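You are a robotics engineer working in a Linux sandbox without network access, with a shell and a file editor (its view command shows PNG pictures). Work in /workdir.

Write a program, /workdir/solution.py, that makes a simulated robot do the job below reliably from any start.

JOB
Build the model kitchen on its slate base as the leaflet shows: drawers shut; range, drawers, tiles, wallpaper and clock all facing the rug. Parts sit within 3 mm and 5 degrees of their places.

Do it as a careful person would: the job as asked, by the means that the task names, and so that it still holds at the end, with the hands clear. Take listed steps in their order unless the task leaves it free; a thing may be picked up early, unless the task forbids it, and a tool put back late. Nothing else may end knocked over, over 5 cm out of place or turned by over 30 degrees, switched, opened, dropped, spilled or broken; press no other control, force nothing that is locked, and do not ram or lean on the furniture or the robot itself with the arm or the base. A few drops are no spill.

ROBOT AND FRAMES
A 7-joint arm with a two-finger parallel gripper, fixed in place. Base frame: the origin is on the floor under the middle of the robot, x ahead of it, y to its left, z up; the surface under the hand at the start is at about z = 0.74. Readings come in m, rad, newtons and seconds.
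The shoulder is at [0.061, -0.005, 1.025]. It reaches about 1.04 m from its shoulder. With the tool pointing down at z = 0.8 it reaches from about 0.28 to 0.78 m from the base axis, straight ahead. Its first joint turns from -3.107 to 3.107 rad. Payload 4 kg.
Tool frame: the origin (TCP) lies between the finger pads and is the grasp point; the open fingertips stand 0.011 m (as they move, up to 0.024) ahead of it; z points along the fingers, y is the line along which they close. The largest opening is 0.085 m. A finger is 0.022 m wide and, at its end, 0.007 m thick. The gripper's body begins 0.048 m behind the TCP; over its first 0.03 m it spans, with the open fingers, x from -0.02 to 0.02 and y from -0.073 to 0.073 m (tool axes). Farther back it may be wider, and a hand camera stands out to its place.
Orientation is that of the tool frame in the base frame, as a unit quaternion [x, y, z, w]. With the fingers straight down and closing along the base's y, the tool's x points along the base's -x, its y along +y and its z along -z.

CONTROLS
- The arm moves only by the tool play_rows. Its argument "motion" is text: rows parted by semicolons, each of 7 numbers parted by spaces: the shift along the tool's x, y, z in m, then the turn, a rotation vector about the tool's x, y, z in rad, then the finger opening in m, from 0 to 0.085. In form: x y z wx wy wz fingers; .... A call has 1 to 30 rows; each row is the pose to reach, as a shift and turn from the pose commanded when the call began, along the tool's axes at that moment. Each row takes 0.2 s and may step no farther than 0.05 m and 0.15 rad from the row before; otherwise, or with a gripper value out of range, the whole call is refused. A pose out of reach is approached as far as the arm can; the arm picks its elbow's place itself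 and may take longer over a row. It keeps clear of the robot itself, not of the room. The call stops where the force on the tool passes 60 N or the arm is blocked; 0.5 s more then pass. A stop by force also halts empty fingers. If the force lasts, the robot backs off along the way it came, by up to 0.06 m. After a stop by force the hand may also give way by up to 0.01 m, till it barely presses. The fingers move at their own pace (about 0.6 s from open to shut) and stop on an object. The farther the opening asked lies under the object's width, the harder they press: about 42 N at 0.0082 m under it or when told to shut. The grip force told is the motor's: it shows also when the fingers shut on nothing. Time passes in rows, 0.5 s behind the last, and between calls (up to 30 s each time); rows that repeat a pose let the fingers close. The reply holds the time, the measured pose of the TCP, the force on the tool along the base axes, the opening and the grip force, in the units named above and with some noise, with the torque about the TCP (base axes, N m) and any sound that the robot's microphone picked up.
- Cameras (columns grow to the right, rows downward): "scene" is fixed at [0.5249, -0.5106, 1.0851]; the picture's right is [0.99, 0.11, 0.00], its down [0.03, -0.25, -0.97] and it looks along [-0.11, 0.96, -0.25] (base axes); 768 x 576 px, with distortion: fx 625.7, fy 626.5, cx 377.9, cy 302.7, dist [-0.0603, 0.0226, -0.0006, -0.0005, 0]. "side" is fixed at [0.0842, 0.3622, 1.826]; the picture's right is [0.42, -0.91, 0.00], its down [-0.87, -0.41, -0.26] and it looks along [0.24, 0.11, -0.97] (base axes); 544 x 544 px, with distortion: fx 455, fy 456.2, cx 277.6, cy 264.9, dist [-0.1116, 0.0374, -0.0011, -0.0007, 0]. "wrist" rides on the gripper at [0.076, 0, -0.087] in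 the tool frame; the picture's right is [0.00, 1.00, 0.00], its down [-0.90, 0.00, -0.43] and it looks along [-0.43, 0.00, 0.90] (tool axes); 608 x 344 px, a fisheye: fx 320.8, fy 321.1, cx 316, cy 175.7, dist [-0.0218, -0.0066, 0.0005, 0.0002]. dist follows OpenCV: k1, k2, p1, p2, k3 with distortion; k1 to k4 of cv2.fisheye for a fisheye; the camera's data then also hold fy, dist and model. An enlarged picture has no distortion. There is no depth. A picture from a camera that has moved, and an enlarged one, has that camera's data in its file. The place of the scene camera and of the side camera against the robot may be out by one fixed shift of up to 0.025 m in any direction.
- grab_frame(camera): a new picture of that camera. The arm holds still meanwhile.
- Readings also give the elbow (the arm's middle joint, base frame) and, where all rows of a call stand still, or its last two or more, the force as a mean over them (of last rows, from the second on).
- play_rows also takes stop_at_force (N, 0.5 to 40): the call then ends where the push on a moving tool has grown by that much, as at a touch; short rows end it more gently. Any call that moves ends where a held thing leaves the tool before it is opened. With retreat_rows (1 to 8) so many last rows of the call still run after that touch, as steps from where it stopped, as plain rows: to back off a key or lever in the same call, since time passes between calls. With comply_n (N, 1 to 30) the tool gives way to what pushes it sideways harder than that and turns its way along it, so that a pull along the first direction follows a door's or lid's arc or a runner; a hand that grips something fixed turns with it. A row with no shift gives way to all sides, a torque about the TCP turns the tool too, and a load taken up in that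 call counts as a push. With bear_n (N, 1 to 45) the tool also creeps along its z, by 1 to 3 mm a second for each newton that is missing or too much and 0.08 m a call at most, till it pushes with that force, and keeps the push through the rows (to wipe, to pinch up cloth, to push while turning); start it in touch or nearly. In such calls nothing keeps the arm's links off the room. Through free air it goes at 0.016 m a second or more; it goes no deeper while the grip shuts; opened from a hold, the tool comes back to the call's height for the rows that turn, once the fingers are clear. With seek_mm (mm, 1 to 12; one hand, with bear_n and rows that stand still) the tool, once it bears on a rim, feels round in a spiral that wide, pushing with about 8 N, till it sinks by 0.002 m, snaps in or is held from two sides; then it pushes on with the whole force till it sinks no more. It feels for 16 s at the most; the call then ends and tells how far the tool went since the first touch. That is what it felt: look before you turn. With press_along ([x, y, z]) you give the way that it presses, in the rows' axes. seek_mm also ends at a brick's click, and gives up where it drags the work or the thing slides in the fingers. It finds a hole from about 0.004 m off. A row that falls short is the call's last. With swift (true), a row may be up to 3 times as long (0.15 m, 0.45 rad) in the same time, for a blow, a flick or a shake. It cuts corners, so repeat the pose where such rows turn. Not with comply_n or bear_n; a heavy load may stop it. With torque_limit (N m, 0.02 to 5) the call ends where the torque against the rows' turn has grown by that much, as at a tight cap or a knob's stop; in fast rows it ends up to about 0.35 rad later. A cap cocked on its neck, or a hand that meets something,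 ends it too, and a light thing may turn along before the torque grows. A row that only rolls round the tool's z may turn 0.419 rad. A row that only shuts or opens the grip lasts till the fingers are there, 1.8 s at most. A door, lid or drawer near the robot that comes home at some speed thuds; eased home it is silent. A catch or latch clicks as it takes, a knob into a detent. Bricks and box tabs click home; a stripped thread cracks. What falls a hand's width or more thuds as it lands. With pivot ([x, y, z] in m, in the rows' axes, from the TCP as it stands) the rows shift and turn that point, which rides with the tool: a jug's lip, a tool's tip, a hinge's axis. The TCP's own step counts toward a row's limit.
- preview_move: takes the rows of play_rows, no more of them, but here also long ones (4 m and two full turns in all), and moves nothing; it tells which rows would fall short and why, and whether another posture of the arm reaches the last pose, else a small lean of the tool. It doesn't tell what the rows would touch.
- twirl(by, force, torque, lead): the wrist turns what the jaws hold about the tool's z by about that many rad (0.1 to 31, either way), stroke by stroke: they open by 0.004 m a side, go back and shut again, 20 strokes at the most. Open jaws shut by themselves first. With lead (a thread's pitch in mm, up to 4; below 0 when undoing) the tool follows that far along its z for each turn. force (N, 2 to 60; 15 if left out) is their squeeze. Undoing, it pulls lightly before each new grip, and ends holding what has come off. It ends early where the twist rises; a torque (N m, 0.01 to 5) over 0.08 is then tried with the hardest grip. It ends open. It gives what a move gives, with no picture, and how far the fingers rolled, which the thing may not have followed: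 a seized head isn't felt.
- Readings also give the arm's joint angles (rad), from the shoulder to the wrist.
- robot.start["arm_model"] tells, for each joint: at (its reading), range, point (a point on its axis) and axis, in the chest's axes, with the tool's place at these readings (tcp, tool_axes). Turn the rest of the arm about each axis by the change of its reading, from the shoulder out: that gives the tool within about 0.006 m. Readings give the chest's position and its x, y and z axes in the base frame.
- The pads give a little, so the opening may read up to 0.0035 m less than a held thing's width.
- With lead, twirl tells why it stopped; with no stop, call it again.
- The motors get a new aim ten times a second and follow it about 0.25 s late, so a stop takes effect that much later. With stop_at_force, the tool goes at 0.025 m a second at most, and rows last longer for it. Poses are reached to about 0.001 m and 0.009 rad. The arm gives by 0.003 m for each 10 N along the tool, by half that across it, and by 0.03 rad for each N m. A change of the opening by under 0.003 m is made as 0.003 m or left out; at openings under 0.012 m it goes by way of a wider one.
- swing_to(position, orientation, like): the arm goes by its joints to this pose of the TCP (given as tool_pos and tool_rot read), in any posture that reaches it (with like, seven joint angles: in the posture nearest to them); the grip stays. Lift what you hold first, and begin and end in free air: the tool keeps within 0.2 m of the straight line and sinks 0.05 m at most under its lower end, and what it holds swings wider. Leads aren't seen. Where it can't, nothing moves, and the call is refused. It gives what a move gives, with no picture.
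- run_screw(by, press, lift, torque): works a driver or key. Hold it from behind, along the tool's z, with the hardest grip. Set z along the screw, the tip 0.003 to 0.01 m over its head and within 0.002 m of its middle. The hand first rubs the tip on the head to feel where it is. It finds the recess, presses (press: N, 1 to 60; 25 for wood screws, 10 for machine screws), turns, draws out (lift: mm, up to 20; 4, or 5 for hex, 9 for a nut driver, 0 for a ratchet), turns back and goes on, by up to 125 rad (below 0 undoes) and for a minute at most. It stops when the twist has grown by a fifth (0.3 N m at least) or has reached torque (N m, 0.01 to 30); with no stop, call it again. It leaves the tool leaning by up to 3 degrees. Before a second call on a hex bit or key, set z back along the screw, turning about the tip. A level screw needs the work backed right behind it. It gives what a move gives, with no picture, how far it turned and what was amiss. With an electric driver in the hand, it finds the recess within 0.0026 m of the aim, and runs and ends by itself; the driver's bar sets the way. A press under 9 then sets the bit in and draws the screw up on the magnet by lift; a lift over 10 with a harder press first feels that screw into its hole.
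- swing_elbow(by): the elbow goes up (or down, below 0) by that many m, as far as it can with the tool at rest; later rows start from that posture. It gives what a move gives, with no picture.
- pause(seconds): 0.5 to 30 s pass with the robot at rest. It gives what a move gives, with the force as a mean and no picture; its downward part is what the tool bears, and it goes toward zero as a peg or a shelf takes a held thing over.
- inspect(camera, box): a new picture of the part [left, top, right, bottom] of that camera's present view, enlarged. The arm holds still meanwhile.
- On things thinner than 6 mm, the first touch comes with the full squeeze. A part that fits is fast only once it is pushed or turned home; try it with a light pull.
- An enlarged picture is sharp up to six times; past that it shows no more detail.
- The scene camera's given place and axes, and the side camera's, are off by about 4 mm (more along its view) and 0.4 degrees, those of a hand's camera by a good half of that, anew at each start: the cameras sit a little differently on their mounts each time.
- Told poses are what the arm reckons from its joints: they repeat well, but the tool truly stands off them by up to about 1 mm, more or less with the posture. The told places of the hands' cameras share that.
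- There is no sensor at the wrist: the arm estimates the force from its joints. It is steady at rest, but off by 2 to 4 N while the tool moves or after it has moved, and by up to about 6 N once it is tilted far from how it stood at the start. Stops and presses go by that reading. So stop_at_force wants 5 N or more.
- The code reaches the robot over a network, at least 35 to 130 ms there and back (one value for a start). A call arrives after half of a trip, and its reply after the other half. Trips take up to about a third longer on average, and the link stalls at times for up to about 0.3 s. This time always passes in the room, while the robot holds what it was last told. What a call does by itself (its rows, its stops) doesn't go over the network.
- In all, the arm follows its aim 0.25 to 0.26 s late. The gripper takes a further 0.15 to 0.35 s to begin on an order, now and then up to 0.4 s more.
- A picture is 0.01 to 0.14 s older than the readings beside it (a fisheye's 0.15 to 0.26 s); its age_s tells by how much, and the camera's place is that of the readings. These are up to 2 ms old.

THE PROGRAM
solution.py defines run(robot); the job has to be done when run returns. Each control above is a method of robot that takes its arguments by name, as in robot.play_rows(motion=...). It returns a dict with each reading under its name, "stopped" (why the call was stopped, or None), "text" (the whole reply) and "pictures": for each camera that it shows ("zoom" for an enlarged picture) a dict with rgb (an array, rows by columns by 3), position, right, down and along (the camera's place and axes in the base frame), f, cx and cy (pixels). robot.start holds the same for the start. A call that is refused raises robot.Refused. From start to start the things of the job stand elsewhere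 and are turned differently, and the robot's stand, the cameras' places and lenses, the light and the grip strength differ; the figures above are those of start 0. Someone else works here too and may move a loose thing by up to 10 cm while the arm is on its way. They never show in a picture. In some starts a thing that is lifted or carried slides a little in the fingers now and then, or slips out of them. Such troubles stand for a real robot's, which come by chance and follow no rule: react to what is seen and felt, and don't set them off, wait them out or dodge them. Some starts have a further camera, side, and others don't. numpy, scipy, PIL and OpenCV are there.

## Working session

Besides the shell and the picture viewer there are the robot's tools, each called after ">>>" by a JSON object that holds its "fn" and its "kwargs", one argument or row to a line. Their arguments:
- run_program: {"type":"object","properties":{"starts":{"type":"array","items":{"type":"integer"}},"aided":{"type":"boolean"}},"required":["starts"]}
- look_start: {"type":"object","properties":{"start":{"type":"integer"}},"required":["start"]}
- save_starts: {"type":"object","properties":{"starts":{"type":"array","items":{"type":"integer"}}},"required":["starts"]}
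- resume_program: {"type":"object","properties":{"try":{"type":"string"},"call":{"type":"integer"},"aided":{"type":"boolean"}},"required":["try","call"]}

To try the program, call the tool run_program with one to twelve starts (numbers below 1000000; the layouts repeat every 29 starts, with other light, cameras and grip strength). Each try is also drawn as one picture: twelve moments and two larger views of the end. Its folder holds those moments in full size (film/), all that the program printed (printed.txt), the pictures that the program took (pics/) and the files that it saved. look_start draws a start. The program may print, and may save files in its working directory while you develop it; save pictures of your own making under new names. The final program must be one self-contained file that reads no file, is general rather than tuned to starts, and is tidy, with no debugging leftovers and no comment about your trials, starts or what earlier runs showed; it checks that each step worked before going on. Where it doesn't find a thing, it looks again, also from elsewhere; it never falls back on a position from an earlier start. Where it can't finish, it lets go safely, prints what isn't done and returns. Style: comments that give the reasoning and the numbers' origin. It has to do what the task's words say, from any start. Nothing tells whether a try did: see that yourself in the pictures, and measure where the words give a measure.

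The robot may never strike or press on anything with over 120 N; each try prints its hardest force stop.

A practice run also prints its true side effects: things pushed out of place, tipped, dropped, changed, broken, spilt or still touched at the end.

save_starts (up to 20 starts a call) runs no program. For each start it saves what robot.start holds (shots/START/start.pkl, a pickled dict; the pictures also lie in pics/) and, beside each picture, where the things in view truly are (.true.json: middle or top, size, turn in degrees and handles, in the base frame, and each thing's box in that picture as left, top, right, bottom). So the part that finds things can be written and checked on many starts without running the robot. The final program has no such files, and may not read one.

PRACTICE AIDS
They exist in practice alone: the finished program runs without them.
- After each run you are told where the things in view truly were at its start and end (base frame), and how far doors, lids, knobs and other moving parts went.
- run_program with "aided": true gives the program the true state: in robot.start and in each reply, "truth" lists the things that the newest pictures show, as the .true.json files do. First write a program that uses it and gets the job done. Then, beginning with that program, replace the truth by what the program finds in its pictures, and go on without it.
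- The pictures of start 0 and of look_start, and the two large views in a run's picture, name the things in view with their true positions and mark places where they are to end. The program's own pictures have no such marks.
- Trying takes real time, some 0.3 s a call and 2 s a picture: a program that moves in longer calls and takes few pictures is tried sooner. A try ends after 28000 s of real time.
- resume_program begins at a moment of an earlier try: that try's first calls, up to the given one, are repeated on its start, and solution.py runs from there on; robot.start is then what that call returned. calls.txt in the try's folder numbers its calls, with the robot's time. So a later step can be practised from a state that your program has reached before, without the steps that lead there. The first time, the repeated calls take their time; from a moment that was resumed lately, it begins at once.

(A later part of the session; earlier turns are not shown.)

>>> {"fn": "run_program", "kwargs": {
  "starts": [0,2,3,6]
}}

```text
start 0: the program ran to its end; ended at 1210 s after 1027 calls; force stops 0; side effects: none; picture: runs/023_start0/film.png
truly, at the start (base frame, m): model range middle [0.253, 0.615, 0.778], turned -35.0 degrees; model hotplate lid middle [0.015, 0.649, 0.746], turned 38.0 degrees; model hotplate lid middle [0.074, 0.616, 0.746], turned 36.0 degrees; model scone board middle [0.518, 0.253, 0.749], turned -68.0 degrees; model unit carcass middle [0.241, 0.397, 0.776], turned -46.0 degrees; model worktop middle [0.138, 0.57, 0.744], turned -47.0 degrees; model drawer middle [0.59, 0.284, 0.749], turned 74.0 degrees; model drawer middle [0.618, 0.111, 0.749], turned 102.0 degrees; model drawer middle [0.42, 0.243, 0.749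], turned 126.0 degrees; model unit carcass middle [0.111, 0.703, 0.776], turned -15.0 degrees; model worktop middle [0.187, 0.502, 0.744], turned -49.0 degrees; model drawer middle [0.349, 0.29, 0.749], turned 132.0 degrees; model drawer middle [0.674, 0.328, 0.749], turned 104.0 degrees; model drawer middle [0.602, 0.428, 0.749], turned 71.0 degrees; model tile panel middle [0.332, 0.76, 0.81], turned -26.0 degrees; model wallpaper wall middle [0.351, 0.8, 0.843], turned -26.0 degrees
truly, at the end (base frame, m): model range middle [0.406, 0.448, 0.8], turned -45.0 degrees; model hotplate lid middle [0.438, 0.416, 0.84], turned 68.0 degrees; model hotplate lid middle [0.411, 0.444, 0.84], turned 36.0 degrees; model scone board middle [0.374, 0.482, 0.847], turned 21.0 degrees; model unit carcass middle [0.339, 0.518, 0.798], turned -45.0 degrees; model worktop middle [0.474, 0.38, 0.835], turned -45.0 degrees; model drawer middle [0.336, 0.516, 0.78], turned -45.0 degrees; model drawer middle [0.336, 0.515, 0.799], turned -45.0 degrees; model drawer middle [0.472, 0.378, 0.819], turned -45.0 degrees; model unit carcass middle [0.476, 0.381, 0.798], turned -45.0 degrees; model worktop middle [0.337, 0.517, 0.835], turned -45.0 degrees; model drawer middle [0.473, 0.378, 0.799], turned -45.0 degrees; model drawer middle [0.336, 0.516, 0.819], turned -45.0 degrees; model drawer middle [0.473, 0.379, 0.78], turned -45.0 degrees; model tile panel middle [0.332, 0.76, 0.81], turned -26.0 degrees; model wallpaper wall middle [0.351, 0.8, 0.843], turned -26.0 degrees

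start 2: the program ran to its end; ended at 1490 s after 1109 calls; force stops 0; side effects: none; picture: runs/023_start2/film.png
truly, at the start (base frame, m): model range middle [0.24, 0.498, 0.778], turned -42.0 degrees; model hotplate lid middle [0.104, 0.578, 0.746], turned -17.0 degrees; model hotplate lid middle [0.166, 0.646, 0.746], turned 100.0 degrees; model scone board middle [0.773, 0.106, 0.749], turned 61.0 degrees; model unit carcass middle [0.275, 0.285, 0.776], turned -153.0 degrees; model worktop middle [0.216, 0.404, 0.744], turned -7.0 degrees; model drawer middle [0.575, 0.007, 0.749], turned -113.0 degrees; model drawer middle [0.52, 0.135, 0.749], turned -167.0 degrees; model drawer middle [0.629, 0.237, 0.749], turned 150.0 degrees; model unit carcass middle [0.466, 0.686, 0.776], turned 7.0 degrees; model worktop middle [0.149, 0.47, 0.744], turned 48.0 degrees; model drawer middle [0.379, 0.189, 0.749], turned 139.0 degrees; model drawer middle [0.692, 0.115, 0.749], turned -135.0 degrees; model drawer middle [0.737, 0.193, 0.749], turned -147.0 degrees; model tile panel middle [0.327, 0.618, 0.81], turned -47.0 degrees; model wallpaper wall middle [0.36, 0.648, 0.843], turned -47.0 degrees
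truly, at the end (base frame, m): model range middle [0.442, 0.342, 0.8], turned -45.0 degrees; model hotplate lid middle [0.104, 0.578, 0.746], turned -17.0 degrees; model hotplate lid middle [0.166, 0.646, 0.746], turned 100.0 degrees; model scone board middle [0.596, 0.312, 0.749], turned -140.0 degrees; model unit carcass middle [0.374, 0.412, 0.798], turned -45.0 degrees; model worktop middle [0.373, 0.41, 0.835], turned -45.0 degrees; model drawer middle [0.371, 0.41, 0.78], turned -45.0 degrees; model drawer middle [0.372, 0.409, 0.799], turned -45.0 degrees; model drawer middle [0.371, 0.41, 0.819], turned -45.0 degrees; model unit carcass middle [0.511, 0.275, 0.798], turned -44.0 degrees; model worktop middle [0.51, 0.274, 0.835], turned -45.0 degrees; model drawer middle [0.509, 0.272, 0.819], turned -44.0 degrees; model drawer middle [0.508, 0.272, 0.799], turned -44.0 degrees; model drawer middle [0.508, 0.272, 0.78], turned -44.0 degrees; model tile panel middle [0.327, 0.618, 0.81], turned -47.0 degrees; model wallpaper wall middle [0.36, 0.648, 0.843], turned -47.0 degrees

start 3: the program ran to its end; ended at 1306 s after 1086 calls; force stops 0; side effects: none; picture: runs/023_start3/film.png
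truly, at the start (base frame, m): model range middle [0.244, 0.611, 0.778], turned -45.0 degrees; model hotplate lid middle [0.191, 0.514, 0.746], turned -107.0 degrees; model hotplate lid middle [0.177, 0.712, 0.746], turned 141.0 degrees; model scone board middle [0.68, 0.162, 0.749], turned 16.0 degrees; model unit carcass middle [0.036, 0.625, 0.776], turned -74.0 degrees; model worktop middle [0.086, 0.473, 0.744], turned -25.0 degrees; model drawer middle [0.41, 0.183, 0.749], turned 11.0 degrees; model drawer middle [0.495, 0.206, 0.749], turned -40.0 degrees; model drawer middle [0.337, 0.234, 0.749], turned 124.0 degrees; model unit carcass middle [0.141, 0.601, 0.776], turned 173.0 degrees; model worktop middle [0.182, 0.398, 0.744], turned -64.0 degrees; model drawer middle [0.478, 0.127, 0.749], turned -53.0 degrees; model drawer middle [0.548, 0.043, 0.749], turned -128.0 degrees; model drawer middle [0.576, 0.248, 0.749], turned -169.0 degrees; model tile panel middle [0.302, 0.709, 0.81], turned -35.0 degrees; model wallpaper wall middle [0.328, 0.746, 0.843], turned -35.0 degrees
truly, at the end (base frame, m): model range middle [0.371, 0.412, 0.8], turned -45.0 degrees; model hotplate lid middle [0.375, 0.408, 0.84], turned -107.0 degrees; model hotplate lid middle [0.403, 0.381, 0.84], turned 51.0 degrees; model scone board middle [0.341, 0.443, 0.843], turned 121.0 degrees; model unit carcass middle [0.304, 0.483, 0.798], turned -45.0 degrees; model worktop middle [0.302, 0.482, 0.835], turned -45.0 degrees; model drawer middle [0.438, 0.342, 0.78], turned -45.0 degrees; model drawer middle [0.3, 0.479, 0.819], turned -45.0 degrees; model drawer middle [0.437, 0.342, 0.819], turned -45.0 degrees; model unit carcass middle [0.441, 0.346, 0.798],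 turned -45.0 degrees; model worktop middle [0.439, 0.344, 0.835], turned -45.0 degrees; model drawer middle [0.437, 0.342, 0.799], turned -45.0 degrees; model drawer middle [0.301, 0.48, 0.78], turned -45.0 degrees; model drawer middle [0.301, 0.48, 0.799], turned -45.0 degrees; model tile panel middle [0.302, 0.709, 0.81], turned -35.0 degrees; model wallpaper wall middle [0.328, 0.746, 0.843], turned -35.0 degrees

start 6: the program ran to its end; ended at 2965 s after 1934 calls; force stops 0; side effects: km drawer10 on the floor; picture: runs/023_start6/film.png
truly, at the start (base frame, m): model range middle [0.177, 0.675, 0.778], turned -27.0 degrees; model hotplate lid middle [0.075, 0.636, 0.746], turned 75.0 degrees; model hotplate lid middle [0.026, 0.563, 0.746], turned -53.0 degrees; model scone board middle [0.586, 0.399, 0.749], turned -102.0 degrees; model unit carcass middle [0.082, 0.76, 0.776], turned -61.0 degrees; model worktop middle [0.27, 0.286, 0.744], turned -75.0 degrees; model drawer middle [0.423, 0.253, 0.749], turned -175.0 degrees; model drawer middle [0.498, 0.339, 0.749], turned -178.0 degrees; model drawer middle [0.496, 0.082, 0.749], turned -116.0 degrees; model unit carcass middle [0.127, 0.574, 0.776], turned -55.0 degrees; model worktop middle [0.15, 0.428, 0.744], turned -24.0 degrees; model drawer middle [0.592, 0.16, 0.749], turned 64.0 degrees; model drawer middle [0.504, 0.195, 0.749], turned -125.0 degrees; model drawer middle [0.617, 0.256, 0.749], turned 166.0 degrees; model tile panel middle [0.284, 0.759, 0.81], turned -27.0 degrees; model wallpaper wall middle [0.305, 0.799, 0.843], turned -27.0 degrees
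truly, at the end (base frame, m): model range middle [0.177, 0.675, 0.778], turned -27.0 degrees; model hotplate lid middle [0.075, 0.636, 0.746], turned 75.0 degrees; model hotplate lid middle [0.026, 0.563, 0.746], turned -53.0 degrees; model scone board middle [0.586, 0.399, 0.749], turned -102.0 degrees; model unit carcass middle [0.405, 0.381, 0.798], turned -45.0 degrees; model worktop middle [0.27, 0.286, 0.744], turned -75.0 degrees; model drawer middle [0.402, 0.378, 0.78], turned -45.0 degrees; model drawer middle [0.402, 0.379, 0.799], turned -45.0 degrees; model drawer middle [0.265, 0.515, 0.78], turned -45.0 degrees; model unit carcass middle [0.268, 0.518, 0.798], turned -45.0 degrees; model worktop middle [0.15, 0.428, 0.744], turned -24.0 degrees; model drawer middle [0.613, 0.194, 0.008], turned 3.0 degrees; model drawer middle [0.265, 0.516, 0.799], turned -45.0 degrees; model drawer middle [0.266, 0.515, 0.819], turned -45.0 degrees; model tile panel middle [0.284, 0.759, 0.81], turned -27.0 degrees; model wallpaper wall middle [0.305, 0.799, 0.843], turned -27.0 degrees
```

```bash
cd /workdir && ls && wc -l src/*.py && cat dev/r.sh
```

```text
dev
pics
runs
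shots
solution.py
src
start0
view
  163 src/a_geom.py
  157 src/b_arm.py
  307 src/c_view.py
  144 src/d_parts.py
  147 src/e_world.py
   73 src/f_find.py
  227 src/g_scout.py
  119 src/h_grasp.py
  222 src/i_hand.py
  228 src/j_build.py
 1787 total
#!/bin/bash
# short report of runs NNN
for d in /workdir/runs/$1_*; do echo "--- $(basename $d): $(grep -c BUILT $d/log.txt) built; $(grep COMPARE $d/log.txt | cut -d' ' -f2-)"; grep -E "TROUBLE|DROPPED|SLID|UNFOLD|sides|Error|Trouble:|stage|missing \['" $d/log.txt | sed -n '/TROUBLE\|UNFOLD\|SLID\|stage\|missing\|Error\|Trouble:/,$p' | sed 's/np.float64//g; s/array//g' | cut -c1-${2:-200}; done
```

```bash
cd /workdir && cat src/a_geom.py src/b_arm.py src/c_view.py
```

```text
import copy
import functools
import itertools
from typing import NamedTuple

import cv2
import numpy as np
from scipy import fft
from scipy.optimize import least_squares
from scipy.spatial import ConvexHull
from scipy.spatial.transform import Rotation

MM = 0.001
DEG = np.pi / 180
EX, EY, EZ = np.eye(3)


# ---------------------------------------------------------------- poses (4 x 4 matrices)

def unit(v):
    return v / np.maximum(np.linalg.norm(v, axis=-1, keepdims=True), 1e-12)


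def turn(w):
    return cv2.Rodrigues(np.asarray(w, float))[0]


def turn_of(R):
    return Rotation.from_matrix(R[:3, :3]).as_rotvec()


def pose(p=(0, 0, 0), R=None):
    T = np.eye(4)
    T[:3, 3] = p
    if R is not None:
        T[:3, :3] = R
    return T


def flat(x, y, z, yaw=0.0):
    return pose((x, y, z), turn(EZ * yaw))


def spin(w):
    return pose(R=turn(w))


def inv(T):
    return pose(-T[:3, 3] @ T[:3, :3], T[:3, :3].T)


def apply(T, X):
    return np.asarray(X) @ T[:3, :3].T + T[:3, 3]


def moved(T, d):
    return pose(T[:3, 3] + d, T[:3, :3])


def yaw_of(T):
    return np.arctan2(T[1, 0], T[0, 0])


def wrap(a):
    return (a + np.pi) % (2 * np.pi) - np.pi


def between(A, B, s):
    return pose(A[:3, 3] + s * (B[:3, 3] - A[:3, 3]), A[:3, :3] @ turn(s * turn_of(inv(A) @ B)))


def apart(A, B):
    """Distance and angle between two poses."""
    return np.linalg.norm(A[:3, 3] - B[:3, 3]), np.linalg.norm(turn_of(inv(A) @ B))


# ---------------------------------------------------------------- shapes (given in mm)

def box(x0, x1, y0, y1, z0, z1):
    return np.array(list(itertools.product((x0, x1), (y0, y1), (z0, z1))), float)


def lathe(profile, x=0.0, y=0.0, sides=36):
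    """Corners of a convex round body with the given (radius, height) profile."""
    a = np.arange(sides) * 2 * np.pi / sides
    return np.vstack([np.c_[x + r * np.cos(a), y + r * np.sin(a), np.full(sides, z)] for r, z in profile])


class Shape:
    """A rigid thing as a union of convex solids, with points spaced along all its edges.

    `paint` lists strokes (from, to, normal) of patterns on a face; each is brighter on its left.
    `vague` solids stand for parts without a clear outline: they take up room and hide, no more.
    """

    def __init__(self, solids, paint=(), step=2.0, vague=()):
        sharp, solids = len(solids), [*solids, *vague]
        self.solids = [corners * MM for corners in solids]
        self.corners = np.vstack(self.solids)
        self.planes, edges = [], []
        for number, corners in enumerate(solids):
            hull = ConvexHull(corners * MM)
            self.planes.append(np.unique(hull.equations.round(7), axis=0))
            for i, (tri, others) in enumerate(zip(hull.simplices, hull.neighbors)):
                for k, j in enumerate(others):
                    n1, n2 = hull.equations[i, :3], hull.equations[j, :3]
                    if i < j and n1 @ n2 < 0.9999:
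                        edges.append((*np.delete(hull.points[tri], k, 0), n1, n2, np.zeros(3), number))
        for a, b, n in paint:
            a, b, n = np.array(a) * MM, np.array(b) * MM, np.array(n, float)
            edges.append((a, b, n, n, unit(np.cross(n, b - a)), -1))
        rows, owner = [], []
        for a, b, n1, n2, bright, number in edges:
            count = int(np.ceil(np.linalg.norm(b - a) / (step * MM) - 0.01))
            for s in (np.arange(count) + 0.5) / count:
                rows.append([a + s * (b - a), (b - a) / count, n1, n2, bright])
                owner.append(number)
        p, span, n1, n2, bright = np.array(rows).transpose(1, 0, 2)
        # An edge that lies flush against another solid of the same thing does not show.
        e = 0.05 * MM
        out1, out2 = unit(n1 - n2 * np.sum(n1 * n2, 1)[:, None]), unit(n2 - n1 * np.sum(n1 * n2, 1)[:, None])
        keep = np.ones(len(p), bool)
        for number, h in enumerate(self.planes):
            for probe in (p + e * (out1 - n2), p + e * (out2 - n1)):
                keep &= ((probe @ h[:, :3].T + h[:, 3]).max(1) > 0) | np.isin(owner, (number, -1))
        self.p, self.span, self.n1, self.n2, self.bright = p[keep], span[keep], n1[keep], n2[keep], bright[keep]
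        self.sharp = np.array(owner)[keep] < sharp
        self.crease = (np.sum(self.n1 * self.n2, 1) < np.cos(40 * DEG)) | self.bright.any(1)
        self.all_planes, self.first_plane = np.vstack(self.planes), np.cumsum([0] + [len(h) for h in self.planes[:-1]])
        self.lo, self.hi = self.corners.min(0), self.corners.max(0)
        self.middle, self.radius = (self.lo + self.hi) / 2, np.linalg.norm(self.hi - self.lo) / 2

    def distance(self, X):
        """Lower bound of the distance from the points to the shape; negative inside."""
        heights = X @ self.all_planes[:, :3].T + self.all_planes[:, 3]
        return np.maximum.reduceat(heights, self.first_plane, axis=1).min(1)

    def hides(self, X, eye, grow=-0.04 * MM):
        """Which of the points have this shape between them and the eye."""
        hidden = np.zeros(len(X), bool)
        sight = unit(X - eye)
        near = np.flatnonzero(np.linalg.norm(np.cross(sight, self.middle - eye), axis=1) < self.radius + abs(grow))
        for h in self.planes if len(near) else ():
            at_point = X[near] @ h[:, :3].T + h[:, 3] - grow
            rate = h[:, :3] @ eye + h[:, 3] - grow - at_point
            s = -at_point / np.where(np.abs(rate) < 1e-12, 1e-12, rate)
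            enter = np.where(rate < 0, s, 0).max(1).clip(0)
            leave = np.where(rate >= 0, s, 1).min(1)
            hidden[near[enter < leave]] = True
        return hidden


def gap(a, A, b, B, limit):
    """The gap between shape a at pose A and shape b at pose B, or `limit` if it is wider."""
    D = inv(B) @ A
    corners = apply(D, a.corners)
    if (corners.min(0) > b.hi + limit).any() or (corners.max(0) < b.lo - limit).any():
        return limit
    for shape, X in ((b, apply(D, a.p)), (a, apply(inv(D), b.p))):
        X = X[((X > shape.lo - abs(limit)) & (X < shape.hi + abs(limit))).all(1)]
        if len(X):
            limit = min(limit, shape.distance(X).min())
    return limit


# ---------------------------------------------------------------- the arm and its hand

TABLE = 0.740
# Link lengths as robot.start["arm_model"] gives them: upper arm, forearm, wrist to TCP.
SHOULDER = np.array([0.06, 0.0, 1.0247])
UPPER_ARM, FOREARM, HAND = 0.4208, 0.3143, 0.3095
REACH = 0.722  # of the wrist; leaves the elbow bent by 20 degrees, clear of the stretched posture
WIDE_OPEN = 0.085
DOWN = np.diag([1.0, -1.0, -1.0])  # fingers straight down, camera towards +x
CAMERA = pose((0.076, 0, -0.087), turn(EY * -0.4444) @ turn(EZ * np.pi / 2))  # in the tool frame


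def joints(T):
    """Joint angles for a tool pose with the elbow at its highest; None where the arm cannot go."""
    w = T[:3, 3] - HAND * T[:3, 2] - SHOULDER
    d = np.linalg.norm(w)
    if d > REACH or np.hypot(w[0], w[1]) < 0.23 or d < 0.27:
        return None
    q1 = np.arctan2(w[1], w[0])
    q4 = np.arccos((d * d - UPPER_ARM ** 2 - FOREARM ** 2) / (2 * UPPER_ARM * FOREARM))
    q2 = np.arccos(w[2] / d) - np.arctan2(FOREARM * np.sin(q4), UPPER_ARM + FOREARM * np.cos(q4))
    W = (turn(EZ * q1) @ turn(EY * (q2 + q4))).T @ T[:3, :3]
    q5, q6, q7 = -np.arctan2(W[1, 2], W[0, 2]), np.arccos(np.clip(W[2, 2], -1, 1)), -np.arctan2(-W[2, 1], W[2, 0])
    # Joint 6 ends at 2.04 and joint 7 at 3.05; near q6 = 0 the wrist would flip over, near q2 = 0 the shoulder.
    if q2 < 0.05 or not 0.25 < q6 < 1.97 or abs(q5) > 2.0 or abs(q7) > 2.95:
        return None
    return np.array([q1, q2, 0.0, q4, q5, q6, q7])


def fingertip(opening):
    """How far the fingertips stand ahead of the TCP: they swing on links 57 mm long."""
    return 0.0243 - 0.965 * (0.0569 - np.sqrt(0.05715 ** 2 - (opening / 2 - 0.005) ** 2))


def prism(x, outline):
    """A (y, z) outline drawn out from -x to x."""
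    return np.array([(s * x, y, z) for s in (1, -1) for y, z in outline], float)


@functools.lru_cache(None)
def hand_shape(millimetres):
    """Fingers, linkage, body, camera and last arm link at that opening, as measured in pictures."""
    y, tip = millimetres / 2, fingertip(millimetres * MM) / MM
    crank_y, crank_z = np.interp(millimetres, (0, 30, 85), (62, 67, 70)), -np.interp(millimetres, (0, 30, 85), (63, 70, 90))
    finger = [prism(11, [(y, tip), (y + 7, tip), (y + 7, tip - 37.5), (y, tip - 37.5)]),
              prism(7.5, [(y + 7, tip - 6), (y + 13.5, tip - 7), (y + 17, tip - 38), (y + 7, tip - 38)]),
              prism(14, [(y + 5, tip - 38), (y + 14, tip - 33), (y + 31, tip - 41), (crank_y, crank_z),
                         (crank_y, crank_z - 14), (35, -105), (10, -60)]),
              prism(19.5, [(y + 3, tip - 49), (y + 16, tip - 46), (28, -75), (6, -62)])]
    body = [box(-20, 20, -36, 36, -100, -48), lathe([(39, -150), (39, -92)], sides=10),
            lathe([(47, -370), (47, -150)], sides=10), box(-55, -30, -18, 18, -120, -80),
            box(32, 77, -43, 43, -162, -137)]
    camera = box(35, 98, -18, 18, -120, -80)
    seen = finger + [f * [1, -1, 1] for f in finger] + body[:1]
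    return Shape(seen + body[1:] + [camera], step=5), Shape(seen, step=50)


def hand(opening):
    return hand_shape(round(opening / MM))[0]


class Arm:
    """The robot's calls in terms of tool poses in the base frame."""

    def __init__(self, robot):
        self.robot, self.lens = robot, robot.start["pictures"]["wrist"]
        self.mount = np.eye(4)  # where the wrist camera truly sits, against its told place
        self.offset = np.zeros(3)  # of the camera's told place against the tool's; up to 1 mm
        self.tag = ""  # DEV
        self.note(robot.start)
        self.aim, self.grip, self.stop = self.tool, WIDE_OPEN, None

    def note(self, reply):
        self.reply, self.opening = reply, reply["opening"]
        self.tool = pose(reply["tool_pos"] + self.offset, Rotation.from_quat(reply["tool_rot"]).as_matrix())
        self.force = np.array(reply.get("mean force", reply["wrist_force"]))
        for key in set(reply) - KNOWN:  # DEV
            log("  REPLY", key, reply[key])  # DEV

    def pause(self, seconds=0.5):
        self.note(self.robot.pause(seconds=seconds))

    def follow(self, poses, stride=0.035, pressing=False, **options):
        """Goes through the poses in straight lines; tells whether it got to the end.

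        Rows count from the commanded pose, so that is tracked here; only after a stop, or where
        the arm fell short, is it taken anew from the readings. A pressing arm gives like a
        spring and is meant to stay behind its aim.
        """
        rows, last = [], self.aim
        for T in poses:
            far, angle = apart(last, T)
            count = int(max(1, np.ceil(far / stride), np.ceil(angle / 0.12)))
            rows += [between(last, T, (k + 1) / count) for k in range(count)]
            last = T
        # 16 rows keep a call's turn under 2 rad, where rotation vectors still step evenly.
        for first in range(0, len(rows), 16):
            steps = [inv(self.aim) @ T for T in rows[first:first + 16]]
            motion = ";".join(" ".join(f"{v:.6f}" for v in (*D[:3, 3], *turn_of(D), self.grip)) for D in steps)
            self.note(self.robot.play_rows(motion=motion, **options))
            end = self.aim @ steps[-1]
            self.aim, self.stop = pose(end[:3, 3], turn(turn_of(end))), self.reply["stopped"]
            if self.stop or not (pressing or self.arrived()):
                log("  short", self.stop, np.round(apart(self.tool, self.aim), 4), self.force)  # DEV
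                self.pause()
                if self.stop or not self.arrived():
                    self.aim, self.stop = self.tool, self.stop or "short of its aim"
                    return False
        return True

    def arrived(self):
        far, angle = apart(self.tool, self.aim)
        return far < 4 * MM and angle < 0.03

        self.grip = float(np.clip(opening, 0, WIDE_OPEN))
        self.note(self.robot.play_rows(motion=f"0 0 0 0 0 0 {self.grip:.4f}"))

    def pixel(self, X):
        """Where points show in the fisheye picture."""
        Y = apply(inv(self.tool @ CAMERA), X)
        r = np.maximum(np.hypot(Y[..., 0], Y[..., 1]), 1e-9)
        angle = np.arctan2(r, Y[..., 2])
        return (self.lens["f"] * angle / r)[..., None] * Y[..., :2] + [self.lens["cx"], self.lens["cy"]]

    def picture(self, X=None, half=1.0):
        """An enlarged picture of what lies within `half` (m) of the point X, or of the middle."""
        self.pause()  # the picture is 0.2 s old, and the arm takes a while over its last millimetre
        size = np.array(self.lens["rgb"].shape[1::-1])
        middle, span = size / 2, size[1] / 2
        if X is not None:
            far = np.linalg.norm(X - apply(self.tool, CAMERA[:3, 3]))
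            span = np.clip(self.lens["f"] * np.arctan(half / far), size[1] / 10, span)
            middle = np.clip(self.pixel(X), span, size - span)
        reply = self.robot.inspect(camera="wrist", box=[int(round(v)) for v in (*(middle - span), *(middle + span))])
        view = View(reply["pictures"]["zoom"], self.mount, self.opening)
        SAVED.append(dict(tag=self.tag, pic=view.picture, opening=self.opening))  # DEV
        # Poses are counted as the camera's places are, so that what is seen can be aimed at.
        shift = view.tool[:3, 3] - self.tool[:3, 3]
        self.offset, self.aim, self.tool = self.offset + shift, moved(self.aim, shift), view.tool
        return view


def polar(T):
    """A tool pose as bearing, radius, height, lean (two numbers) and roll, seen from the shoulder."""
    x, y, _ = T[:3, 3] - SHOULDER
    bearing = np.arctan2(y, x)
    R = turn(EZ * -bearing) @ T[:3, :3]
    lean = unit(np.cross(-EZ, R[:, 2])) * np.arccos(np.clip(-R[2, 2], -1, 1))
    return np.array([bearing, np.hypot(x, y), T[2, 3], lean[0], lean[1], yaw_of(turn(-lean) @ R)])


def from_polar(c):
    R = turn(EZ * c[0]) @ turn([c[3], c[4], 0]) @ turn(EZ * c[5]) @ DOWN
    return pose((SHOULDER[0] + c[1] * np.cos(c[0]), SHOULDER[1] + c[1] * np.sin(c[0]), c[2]), R)


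# ---------------------------------------------------------------- pictures and model fits

class View:
    """An enlarged (hence undistorted) picture of the wrist camera."""

    def __init__(self, picture, mount, opening):
        self.told = pose(picture["position"], np.array([picture[k] for k in ("right", "down", "along")]).T)
        self.told[:3, :3] = turn(turn_of(self.told))
        self.mount, self.opening, self.tool = mount, opening, self.told @ inv(CAMERA)
        self.blockers = [(hand_shape(round(opening / MM))[1], self.tool)]
        self.f, self.centre = picture["f"], np.array([picture["cx"], picture["cy"]])
        self.rgb = picture["rgb"]
        self.picture = picture  # DEV
        self.size = np.array(self.rgb.shape[1::-1])
        # Logarithms make an edge's strength independent of the light; the two colour
< truncated lines 338-351 >
...ct(self, X):
        Y = apply(inv(self.camera), X)
        return self.f * Y[..., :2] / np.maximum(Y[..., 2:], 1e-3) + self.centre

    def rays(self, u):
        u = np.atleast_2d(u)
        return np.c_[(u - self.centre) / self.f, np.ones(len(u))] @ self.camera[:3, :3].T

    def sample(self, image, u):
        u = u.astype(np.float32).reshape(len(u), -1, 2)
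        return cv2.remap(image, u, None, cv2.INTER_LINEAR, borderMode=cv2.BORDER_REPLICATE)

    def field(self, blur):
        """Edge directions of the picture, smoothed over about `blur` pixels."""
        blur = 2.0 ** np.clip(np.round(np.log2(blur)), 0, 3)
        if blur not in self.fields:
            self.fields[blur] = edge_field(self.tones, blur)
        return self.fields[blur]

    def uncovered(self, others=()):
        """A picture that is 1 wherever neither the hand nor one of the other things shows."""
        mask = np.zeros(self.size[::-1], np.float32)
        mask[3:-3, 3:-3] = 1
        for shape, T in (*self.blockers, *others):
            for solid in shape.solids:
                u = np.clip(self.project(apply(T, solid)), -1e5, 1e5).astype(np.int32)
                cv2.fillConvexPoly(mask, cv2.convexHull(u), 0)
        return cv2.erode(mask, np.ones((7, 7)))

    def shows(self, X, others=(), border=4):
        """Which points lie in the picture with none of the other things in front."""
        u = self.project(X)
        ok = ((u > border) & (u < self.size - border)).all(1)
        for shape, T in self.before(X[ok], others) if ok.any() else ():
            back = inv(T)
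            ok[ok] = ~shape.hides(apply(back, X[ok]), apply(back, self.eye), 0.3 * MM)
        return ok

    def before(self, X, others):
        """Those of the hand and the other things that come near the lines of sight to the points."""
        bodies, middle, eye = [*self.blockers, *others], X.mean(0), self.eye
        centres = np.array([apply(T, shape.middle) for shape, T in bodies]).reshape(-1, 3)
        s = np.clip((centres - eye) @ (middle - eye) / np.sum((middle - eye) ** 2), 0, 1)
        off = np.linalg.norm(eye + s[:, None] * (middle - eye) - centres, axis=1) - np.linalg.norm(X - middle, axis=1).max()
        return [body for body, d in zip(bodies, off) if d < body[0].radius]

    def outline(self, shape, T, others=()):
        """Indices of the shape's edge points that should show as edges."""
        eye = apply(inv(T), self.eye)
        sight = unit(eye - shape.p)
        a, b = np.sum(shape.n1 * sight, 1), np.sum(shape.n2 * sight, 1)
        i = np.flatnonzero(shape.sharp & (((a > 0) != (b > 0)) | (shape.crease & (a > 0.03) & (b > 0.03))))
        i = i[self.shows(apply(T, shape.p[i]), others)]
        return i[~shape.hides(shape.p[i], eye)]

    def match(self, shape, T, reach, others=()):
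        """Searches the picture within `reach` (m) across each model edge.

        Returns per edge point: its index, its place, the direction in which a shift of it shows,
        the offset (m) of the picture's edge along that, a weight, and its length in the picture (m).
        """
        i = self.outline(shape, T, others)
        if not len(i):
            return i, np.zeros((0, 3)), np.zeros((0, 3)), np.zeros(0), np.zeros(0), np.zeros(0)
        X, span = apply(T, shape.p[i]), shape.span[i] @ T[:3, :3].T
        normal = np.cross(span, unit(X - self.eye))
        length, normal = np.linalg.norm(normal, axis=1), unit(normal)
        u = self.project(X)
        along = self.project(X + span / 2) - self.project(X - span / 2)
        across = unit(along[:, ::-1] * [1, -1])
        scale = np.sum((self.project(X + MM * normal) - u) * across, 1) / MM
        across, scale = across * np.sign(scale)[:, None], np.maximum(np.abs(scale), 1)
        n = int(np.clip(reach * np.median(scale), 2, 60)) + 2
        steps = np.arange(-n - 0.5, n + 1)
        line = u[:, None] + steps[:, None] * across[:, None]
        slope = np.diff(sum(self.sample(self.tones, line + s * along[:, None]) for s in (-0.4, -0.2, 0, 0.2, 0.4)) / 5, axis=1)
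        strength = np.linalg.norm(slope, axis=2)
        side = np.sign(np.sum((shape.bright[i] @ T[:3, :3].T) * normal, 1))
        strength[side[:, None] * slope[..., 0] < 0] *= 0.1
        mid, offsets = strength[:, 1:-1], np.arange(-n + 1, n)
        peaks = (mid >= strength[:, :-2]) & (mid > strength[:, 2:])
        clarity = mid ** 2 / (mid ** 2 + EDGE_CONTRAST ** 2)
        k = np.argmax(peaks * clarity * mid ** 0.3 * np.exp(-(offsets / n) ** 2), 1)
        rows = np.arange(len(i))
        left, top, right = (strength[rows, k + d] for d in range(3))
        shift = offsets[k] + 0.5 * (left - right) / np.minimum(left - 2 * top + right, -1e-9)
        found = peaks[rows, k]
        return i, X, normal, np.where(found, shift, n) / scale, found * clarity[rows, k] ** 2, length


EDGE_CONTRAST = 0.015  # step in log tone per pixel at which an edge stands out from the grain
LAYER = 4 * MM  # between a chart's layers; half of it shifts an edge by 1 mm in a slanting view


def tukey(residual, limit):
    return np.clip(1 - (residual / limit) ** 2, 0, 1) ** 2


def edge_field(tones, blur, floor=1.0):
    """Cosine and sine of twice the angle of the edge normal, fading to 0 where nothing stands out.

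    Doubling the angle makes it the same for dark-on-light and light-on-dark.
    """
    smooth = cv2.GaussianBlur(tones, (0, 0), blur / 2)
    gx, gy = (cv2.Sobel(smooth, -1, *d, scale=1 / 8) for d in ((1, 0), (0, 1)))
    xx, yy, xy = (cv2.transform(v, np.ones((1, 3))) for v in (gx * gx, gy * gy, gx * gy))
    energy = xx + yy + (floor * EDGE_CONTRAST / np.sqrt(blur)) ** 2
    return cv2.GaussianBlur(cv2.merge([(xx - yy) / energy, 2 * xy / energy]), (0, 0), blur * 0.6)


def spaced(half, step):
    n = int(np.ceil(half / step))
    return np.linspace(-half, half, 2 * n + 1)


def search(shape, poses, shifts, views, step, others=()):
    """Score of every pose under every shift, by how well the model's edges lie on the pictures'."""
    scores = np.zeros((len(poses), len(shifts)))
    for k, T in enumerate(poses):
        total = 0
        for view in views:
            i = view.outline(shape, T, others)
            i = i[::1 + len(i) // 160]
            if len(i) < 3:
                continue
            X, span = apply(T, shape.p[i]), shape.span[i] @ T[:3, :3].T
            along = view.project(X + span / 2) - view.project(X - span / 2)
            length, (dx, dy) = np.linalg.norm(along, axis=1), unit(along).T
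            field = view.field(0.8 * step * view.f / np.linalg.norm(T[:3, 3] - view.eye))
            seen = view.sample(field, view.project(X[:, None] + shifts))
            scores[k] += (length * (dy * dy - dx * dx)) @ seen[..., 0] - (length * 2 * dx * dy) @ seen[..., 1]
            total += length.sum()
        scores[k] /= max(total, 1e-9)
    return scores


class Fit(NamedTuple):
    T: np.ndarray
    share: float  # of the model's edges that were found in the pictures
    length: float  # of the model's edges

    @property
    def evidence(self):
        """Edges found, less what chance would give; unlike the share it grows with the detail explained."""
        return self.length * (self.share - 0.4)


def refine(shape, T, views, reaches, slack, others=()):
    """Fits the pose to the pictures' edges, searching within each of `reaches` (mm) in turn.

    `slack` gives how far the pose may be expected to lie from T: three shifts and three turns in
    T's own axes, 0 for those that are known.
    """
    start, slack = T, np.maximum(slack, 1e-7)
    for reach in np.multiply(reaches, MM):
        found = [view.match(shape, T, reach, others) for view in views]
        if sum(len(f[0]) for f in found) < 6:
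            return Fit(T, 0.0, 0.0)
        X, normal, offset, weight, length = (np.concatenate([f[k] for f in found]) for k in range(1, 6))
        J = np.c_[normal @ T[:3, :3], np.cross(X - T[:3, 3], normal) @ T[:3, :3]]
        gone = np.r_[apply(inv(start), T[:3, 3]), turn_of(inv(start) @ T)]
        x = np.zeros(6)
        for limit in np.linspace(1.3, 0.6, 5) * reach:
            # Every 10 mm of edge counts as one measurement that is good to a quarter of the reach.
            w = weight * tukey(offset - J @ x, limit) * length / (10 * MM) / (reach / 4) ** 2
            x = np.linalg.solve(J.T @ (J * w[:, None]) + np.diag(slack ** -2), J.T @ (w * offset) - gone / slack ** 2)
        T = T @ pose(x[:3], turn(x[3:]))
        share = np.sum(length * np.sqrt(weight) * tukey(offset - J @ x, reach)) / length.sum()
    return Fit(T, share, length.sum())


class Chart:
    """A stretch of the table as the views show it, laid out in square cells like a map.

    An edge is sharp only in the layer at its own height; in the others the views disagree on it.
    """

    def __init__(self, views, corner, size, others=(), cell=1.5 * MM):
        self.views, self.corner, self.cell, self.layers = views, corner, cell, {}
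        self.size = np.array(size)
        j, i = np.meshgrid(*(np.arange(fft.next_fast_len(int(s / cell))) for s in size))
        self.X = apply(pose((*corner[:2, 3], TABLE), corner[:3, :3]), np.stack([j, i, 0 * i], -1) * cell)
        self.masks = [view.uncovered(others) for view in views]
        self.tones, count = np.zeros(self.X.shape, np.float32), np.zeros((*i.shape, 1))
        for tones, mask in self.flattened(2 * LAYER):
            self.tones += tones * mask[..., None]
            count += mask[..., None]
        self.tones /= np.maximum(count, 1)
        self.seen = count[..., 0] > 0

    def flattened(self, height):
        """Each view's tones in the plane at that height over the table, and where it sees that plane."""
        corners = self.X[(0, 0, 1), (0, 1, 0)] + EZ * height
        for view, uncovered in zip(self.views, self.masks):
            origin, along, across = apply(inv(view.camera), corners)
            K = np.array([[view.f, 0, view.centre[0]], [0, view.f, view.centre[1]], [0, 0, 1]])
            H = K @ np.c_[along - origin, across - origin, origin]
            shrink = np.clip(self.cell * view.f / abs(view.eye[2] - TABLE - height), 1, 8)
            tones, mask = (cv2.warpPerspective(image, H, self.X.shape[1::-1], flags=cv2.INTER_LINEAR | cv2.WARP_INVERSE_MAP)
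                           for image in (cv2.GaussianBlur(view.tones, (0, 0), 0.3 * shrink), uncovered))
            yield tones, (mask > 0.99) & ((self.X + EZ * height - view.eye) @ view.camera[:3, 2] > 0)

    def layer(self, height):
        """The spectrum of the edge directions at that height."""
        if height not in self.layers:
            edges, count = np.zeros((*self.X.shape[:2], 2), np.float32), np.zeros(self.X.shape[:2])
            for tones, mask in self.flattened(height):
                x, y, w, h = cv2.boundingRect(mask.astype(np.uint8))
                if w * h:
                    part = slice(y, y + h), slice(x, x + w)
                    edges[part] += edge_field(tones[part], 1.0, 1.6) * mask[part][..., None]
                    count += mask
            self.layers[height] = fft.fft2(((edges @ [1, 1j]) / np.maximum(count, 1)).astype(np.complex64))
        return self.layers[height]

    def covers(self, X, beyond=0.0):
        Y = apply(inv(self.corner), X)[..., :2]
        return ((Y > -beyond) & (Y < self.size + beyond)).all()

    def candidates(self, shape, rest, sweep, handicap):
        """Scores and places of a shape that rests like that, turned by up to `sweep`; the best first."""
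        p, span, up = apply(rest, shape.p), shape.span @ rest[:3, :3].T, rest[2, :3]
        i = ((shape.n1 @ up > 0.01) != (shape.n2 @ up > 0.01)) | (shape.bright.any(1) & (shape.n1 @ up > 0.3))
        i &= shape.sharp & ~shape.hides(shape.p, 10 * up) & (np.hypot(span[:, 0], span[:, 1]) > 0.1 * MM)
        p, span, level = p[i, :2] @ [1, 1j] / self.cell, span[i, :2] @ [1, 1j], np.round(p[i, 2] / LAYER)
        levels = [k for k in np.unique(level) if np.abs(span[level == k]).sum() > 0.12 * np.abs(span).sum()] or [np.median(level)]
        weights = -span ** 2 / np.abs(span) / np.abs(span[np.isin(level, levels)]).sum()  # the normal's angle, doubled
        best, best_yaw = np.full(self.X.shape[:2], -1.0), np.zeros(self.X.shape[:2])
        for yaw in np.arange(0, sweep + 1e-9, np.clip(1.4 / np.abs(p).max(), 1.5 * DEG, 10 * DEG)):
            spun, spectrum = np.exp(1j * (yaw - yaw_of(self.corner))), 0
            for k in levels:
                template, at = np.zeros(best.shape, np.complex64), np.round(p[level == k] * spun)
                np.add.at(template, (at.imag.astype(int) % len(best), at.real.astype(int) % best.shape[1]), weights[level == k] * spun ** 2)
                spectrum = spectrum + self.layer(k * LAYER) * fft.fft2(template).conj()
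            score = fft.ifft2(spectrum).real
            best_yaw[score > best] = yaw
            best = np.maximum(best, score)
        apart_cells = 2 * int(15 * MM / self.cell) + 1
        rank = best - handicap
        i, j = np.nonzero((rank == cv2.dilate(rank, np.ones((apart_cells, apart_cells)))) & (best > 0.25))
        order = np.argsort(-rank[i, j])[:200]
        return [(best[k], flat(*self.X[k], best_yaw[k])) for k in zip(i[order], j[order])]


def calibrate(shape, T, views):
    """Finds how the wrist camera truly sits on its mount, from views of a thing of known height.

    Each view is fitted on its own first, since the mount can be off by 6 mm. Returns the mount,
    the thing's pose and how many views agreed.
    """
    seen = []
    for view in views:
        if len(view.outline(shape, T)) < 0.3 * len(shape.p):
            continue
        shifts = np.array([(x, y, 0) for x in spaced(0.016, 0.002) for y in spaced(0.016, 0.002)])
        poses = [moved(T, EZ * z) for z in (-0.007, 0, 0.007)]
        scores = search(shape, poses, shifts, [view], 0.002)
        k, j = np.unravel_index(scores.argmax(), scores.shape)
        fit, share, _ = refine(shape, moved(poses[k], shifts[j]), [view], (5, 4, 3, 2, 1.5, 1, 1), (0.01,) * 3 + (0.02,) * 3)
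        points = shape.p[view.outline(shape, fit)]
        if share > 0.45 and len(points) > 100:
            points = points[::len(points) // 20]
            seen.append((view.told, points, unit(apply(inv(view.camera) @ fit, points))))

    def misses(x):
        out = []
        for told, points, sight in seen:
            Y = apply(inv(told @ pose(x[:3], turn(x[3:6]))) @ flat(*x[6:8], T[2, 3], x[8]), points)
            out.append(np.cross(Y, sight) / MM)
        return out

    def residuals(x):
        # The mount is good to a few mm and tenths of a degree.
        return np.concatenate([m.ravel() for m in misses(x)] + [x[:3] / 0.01, x[3:6] / 0.01])

    x = least_squares(residuals, [0, 0, 0, 0, 0, 0, *T[:2, 3], yaw_of(T)], loss="soft_l1", f_scale=0.3, x_scale=MM).x
    return pose(x[:3], turn(x[3:6])), flat(*x[6:8], T[2, 3], x[8]), sum(np.abs(m).mean() < 0.4 for m in misses(x))
```

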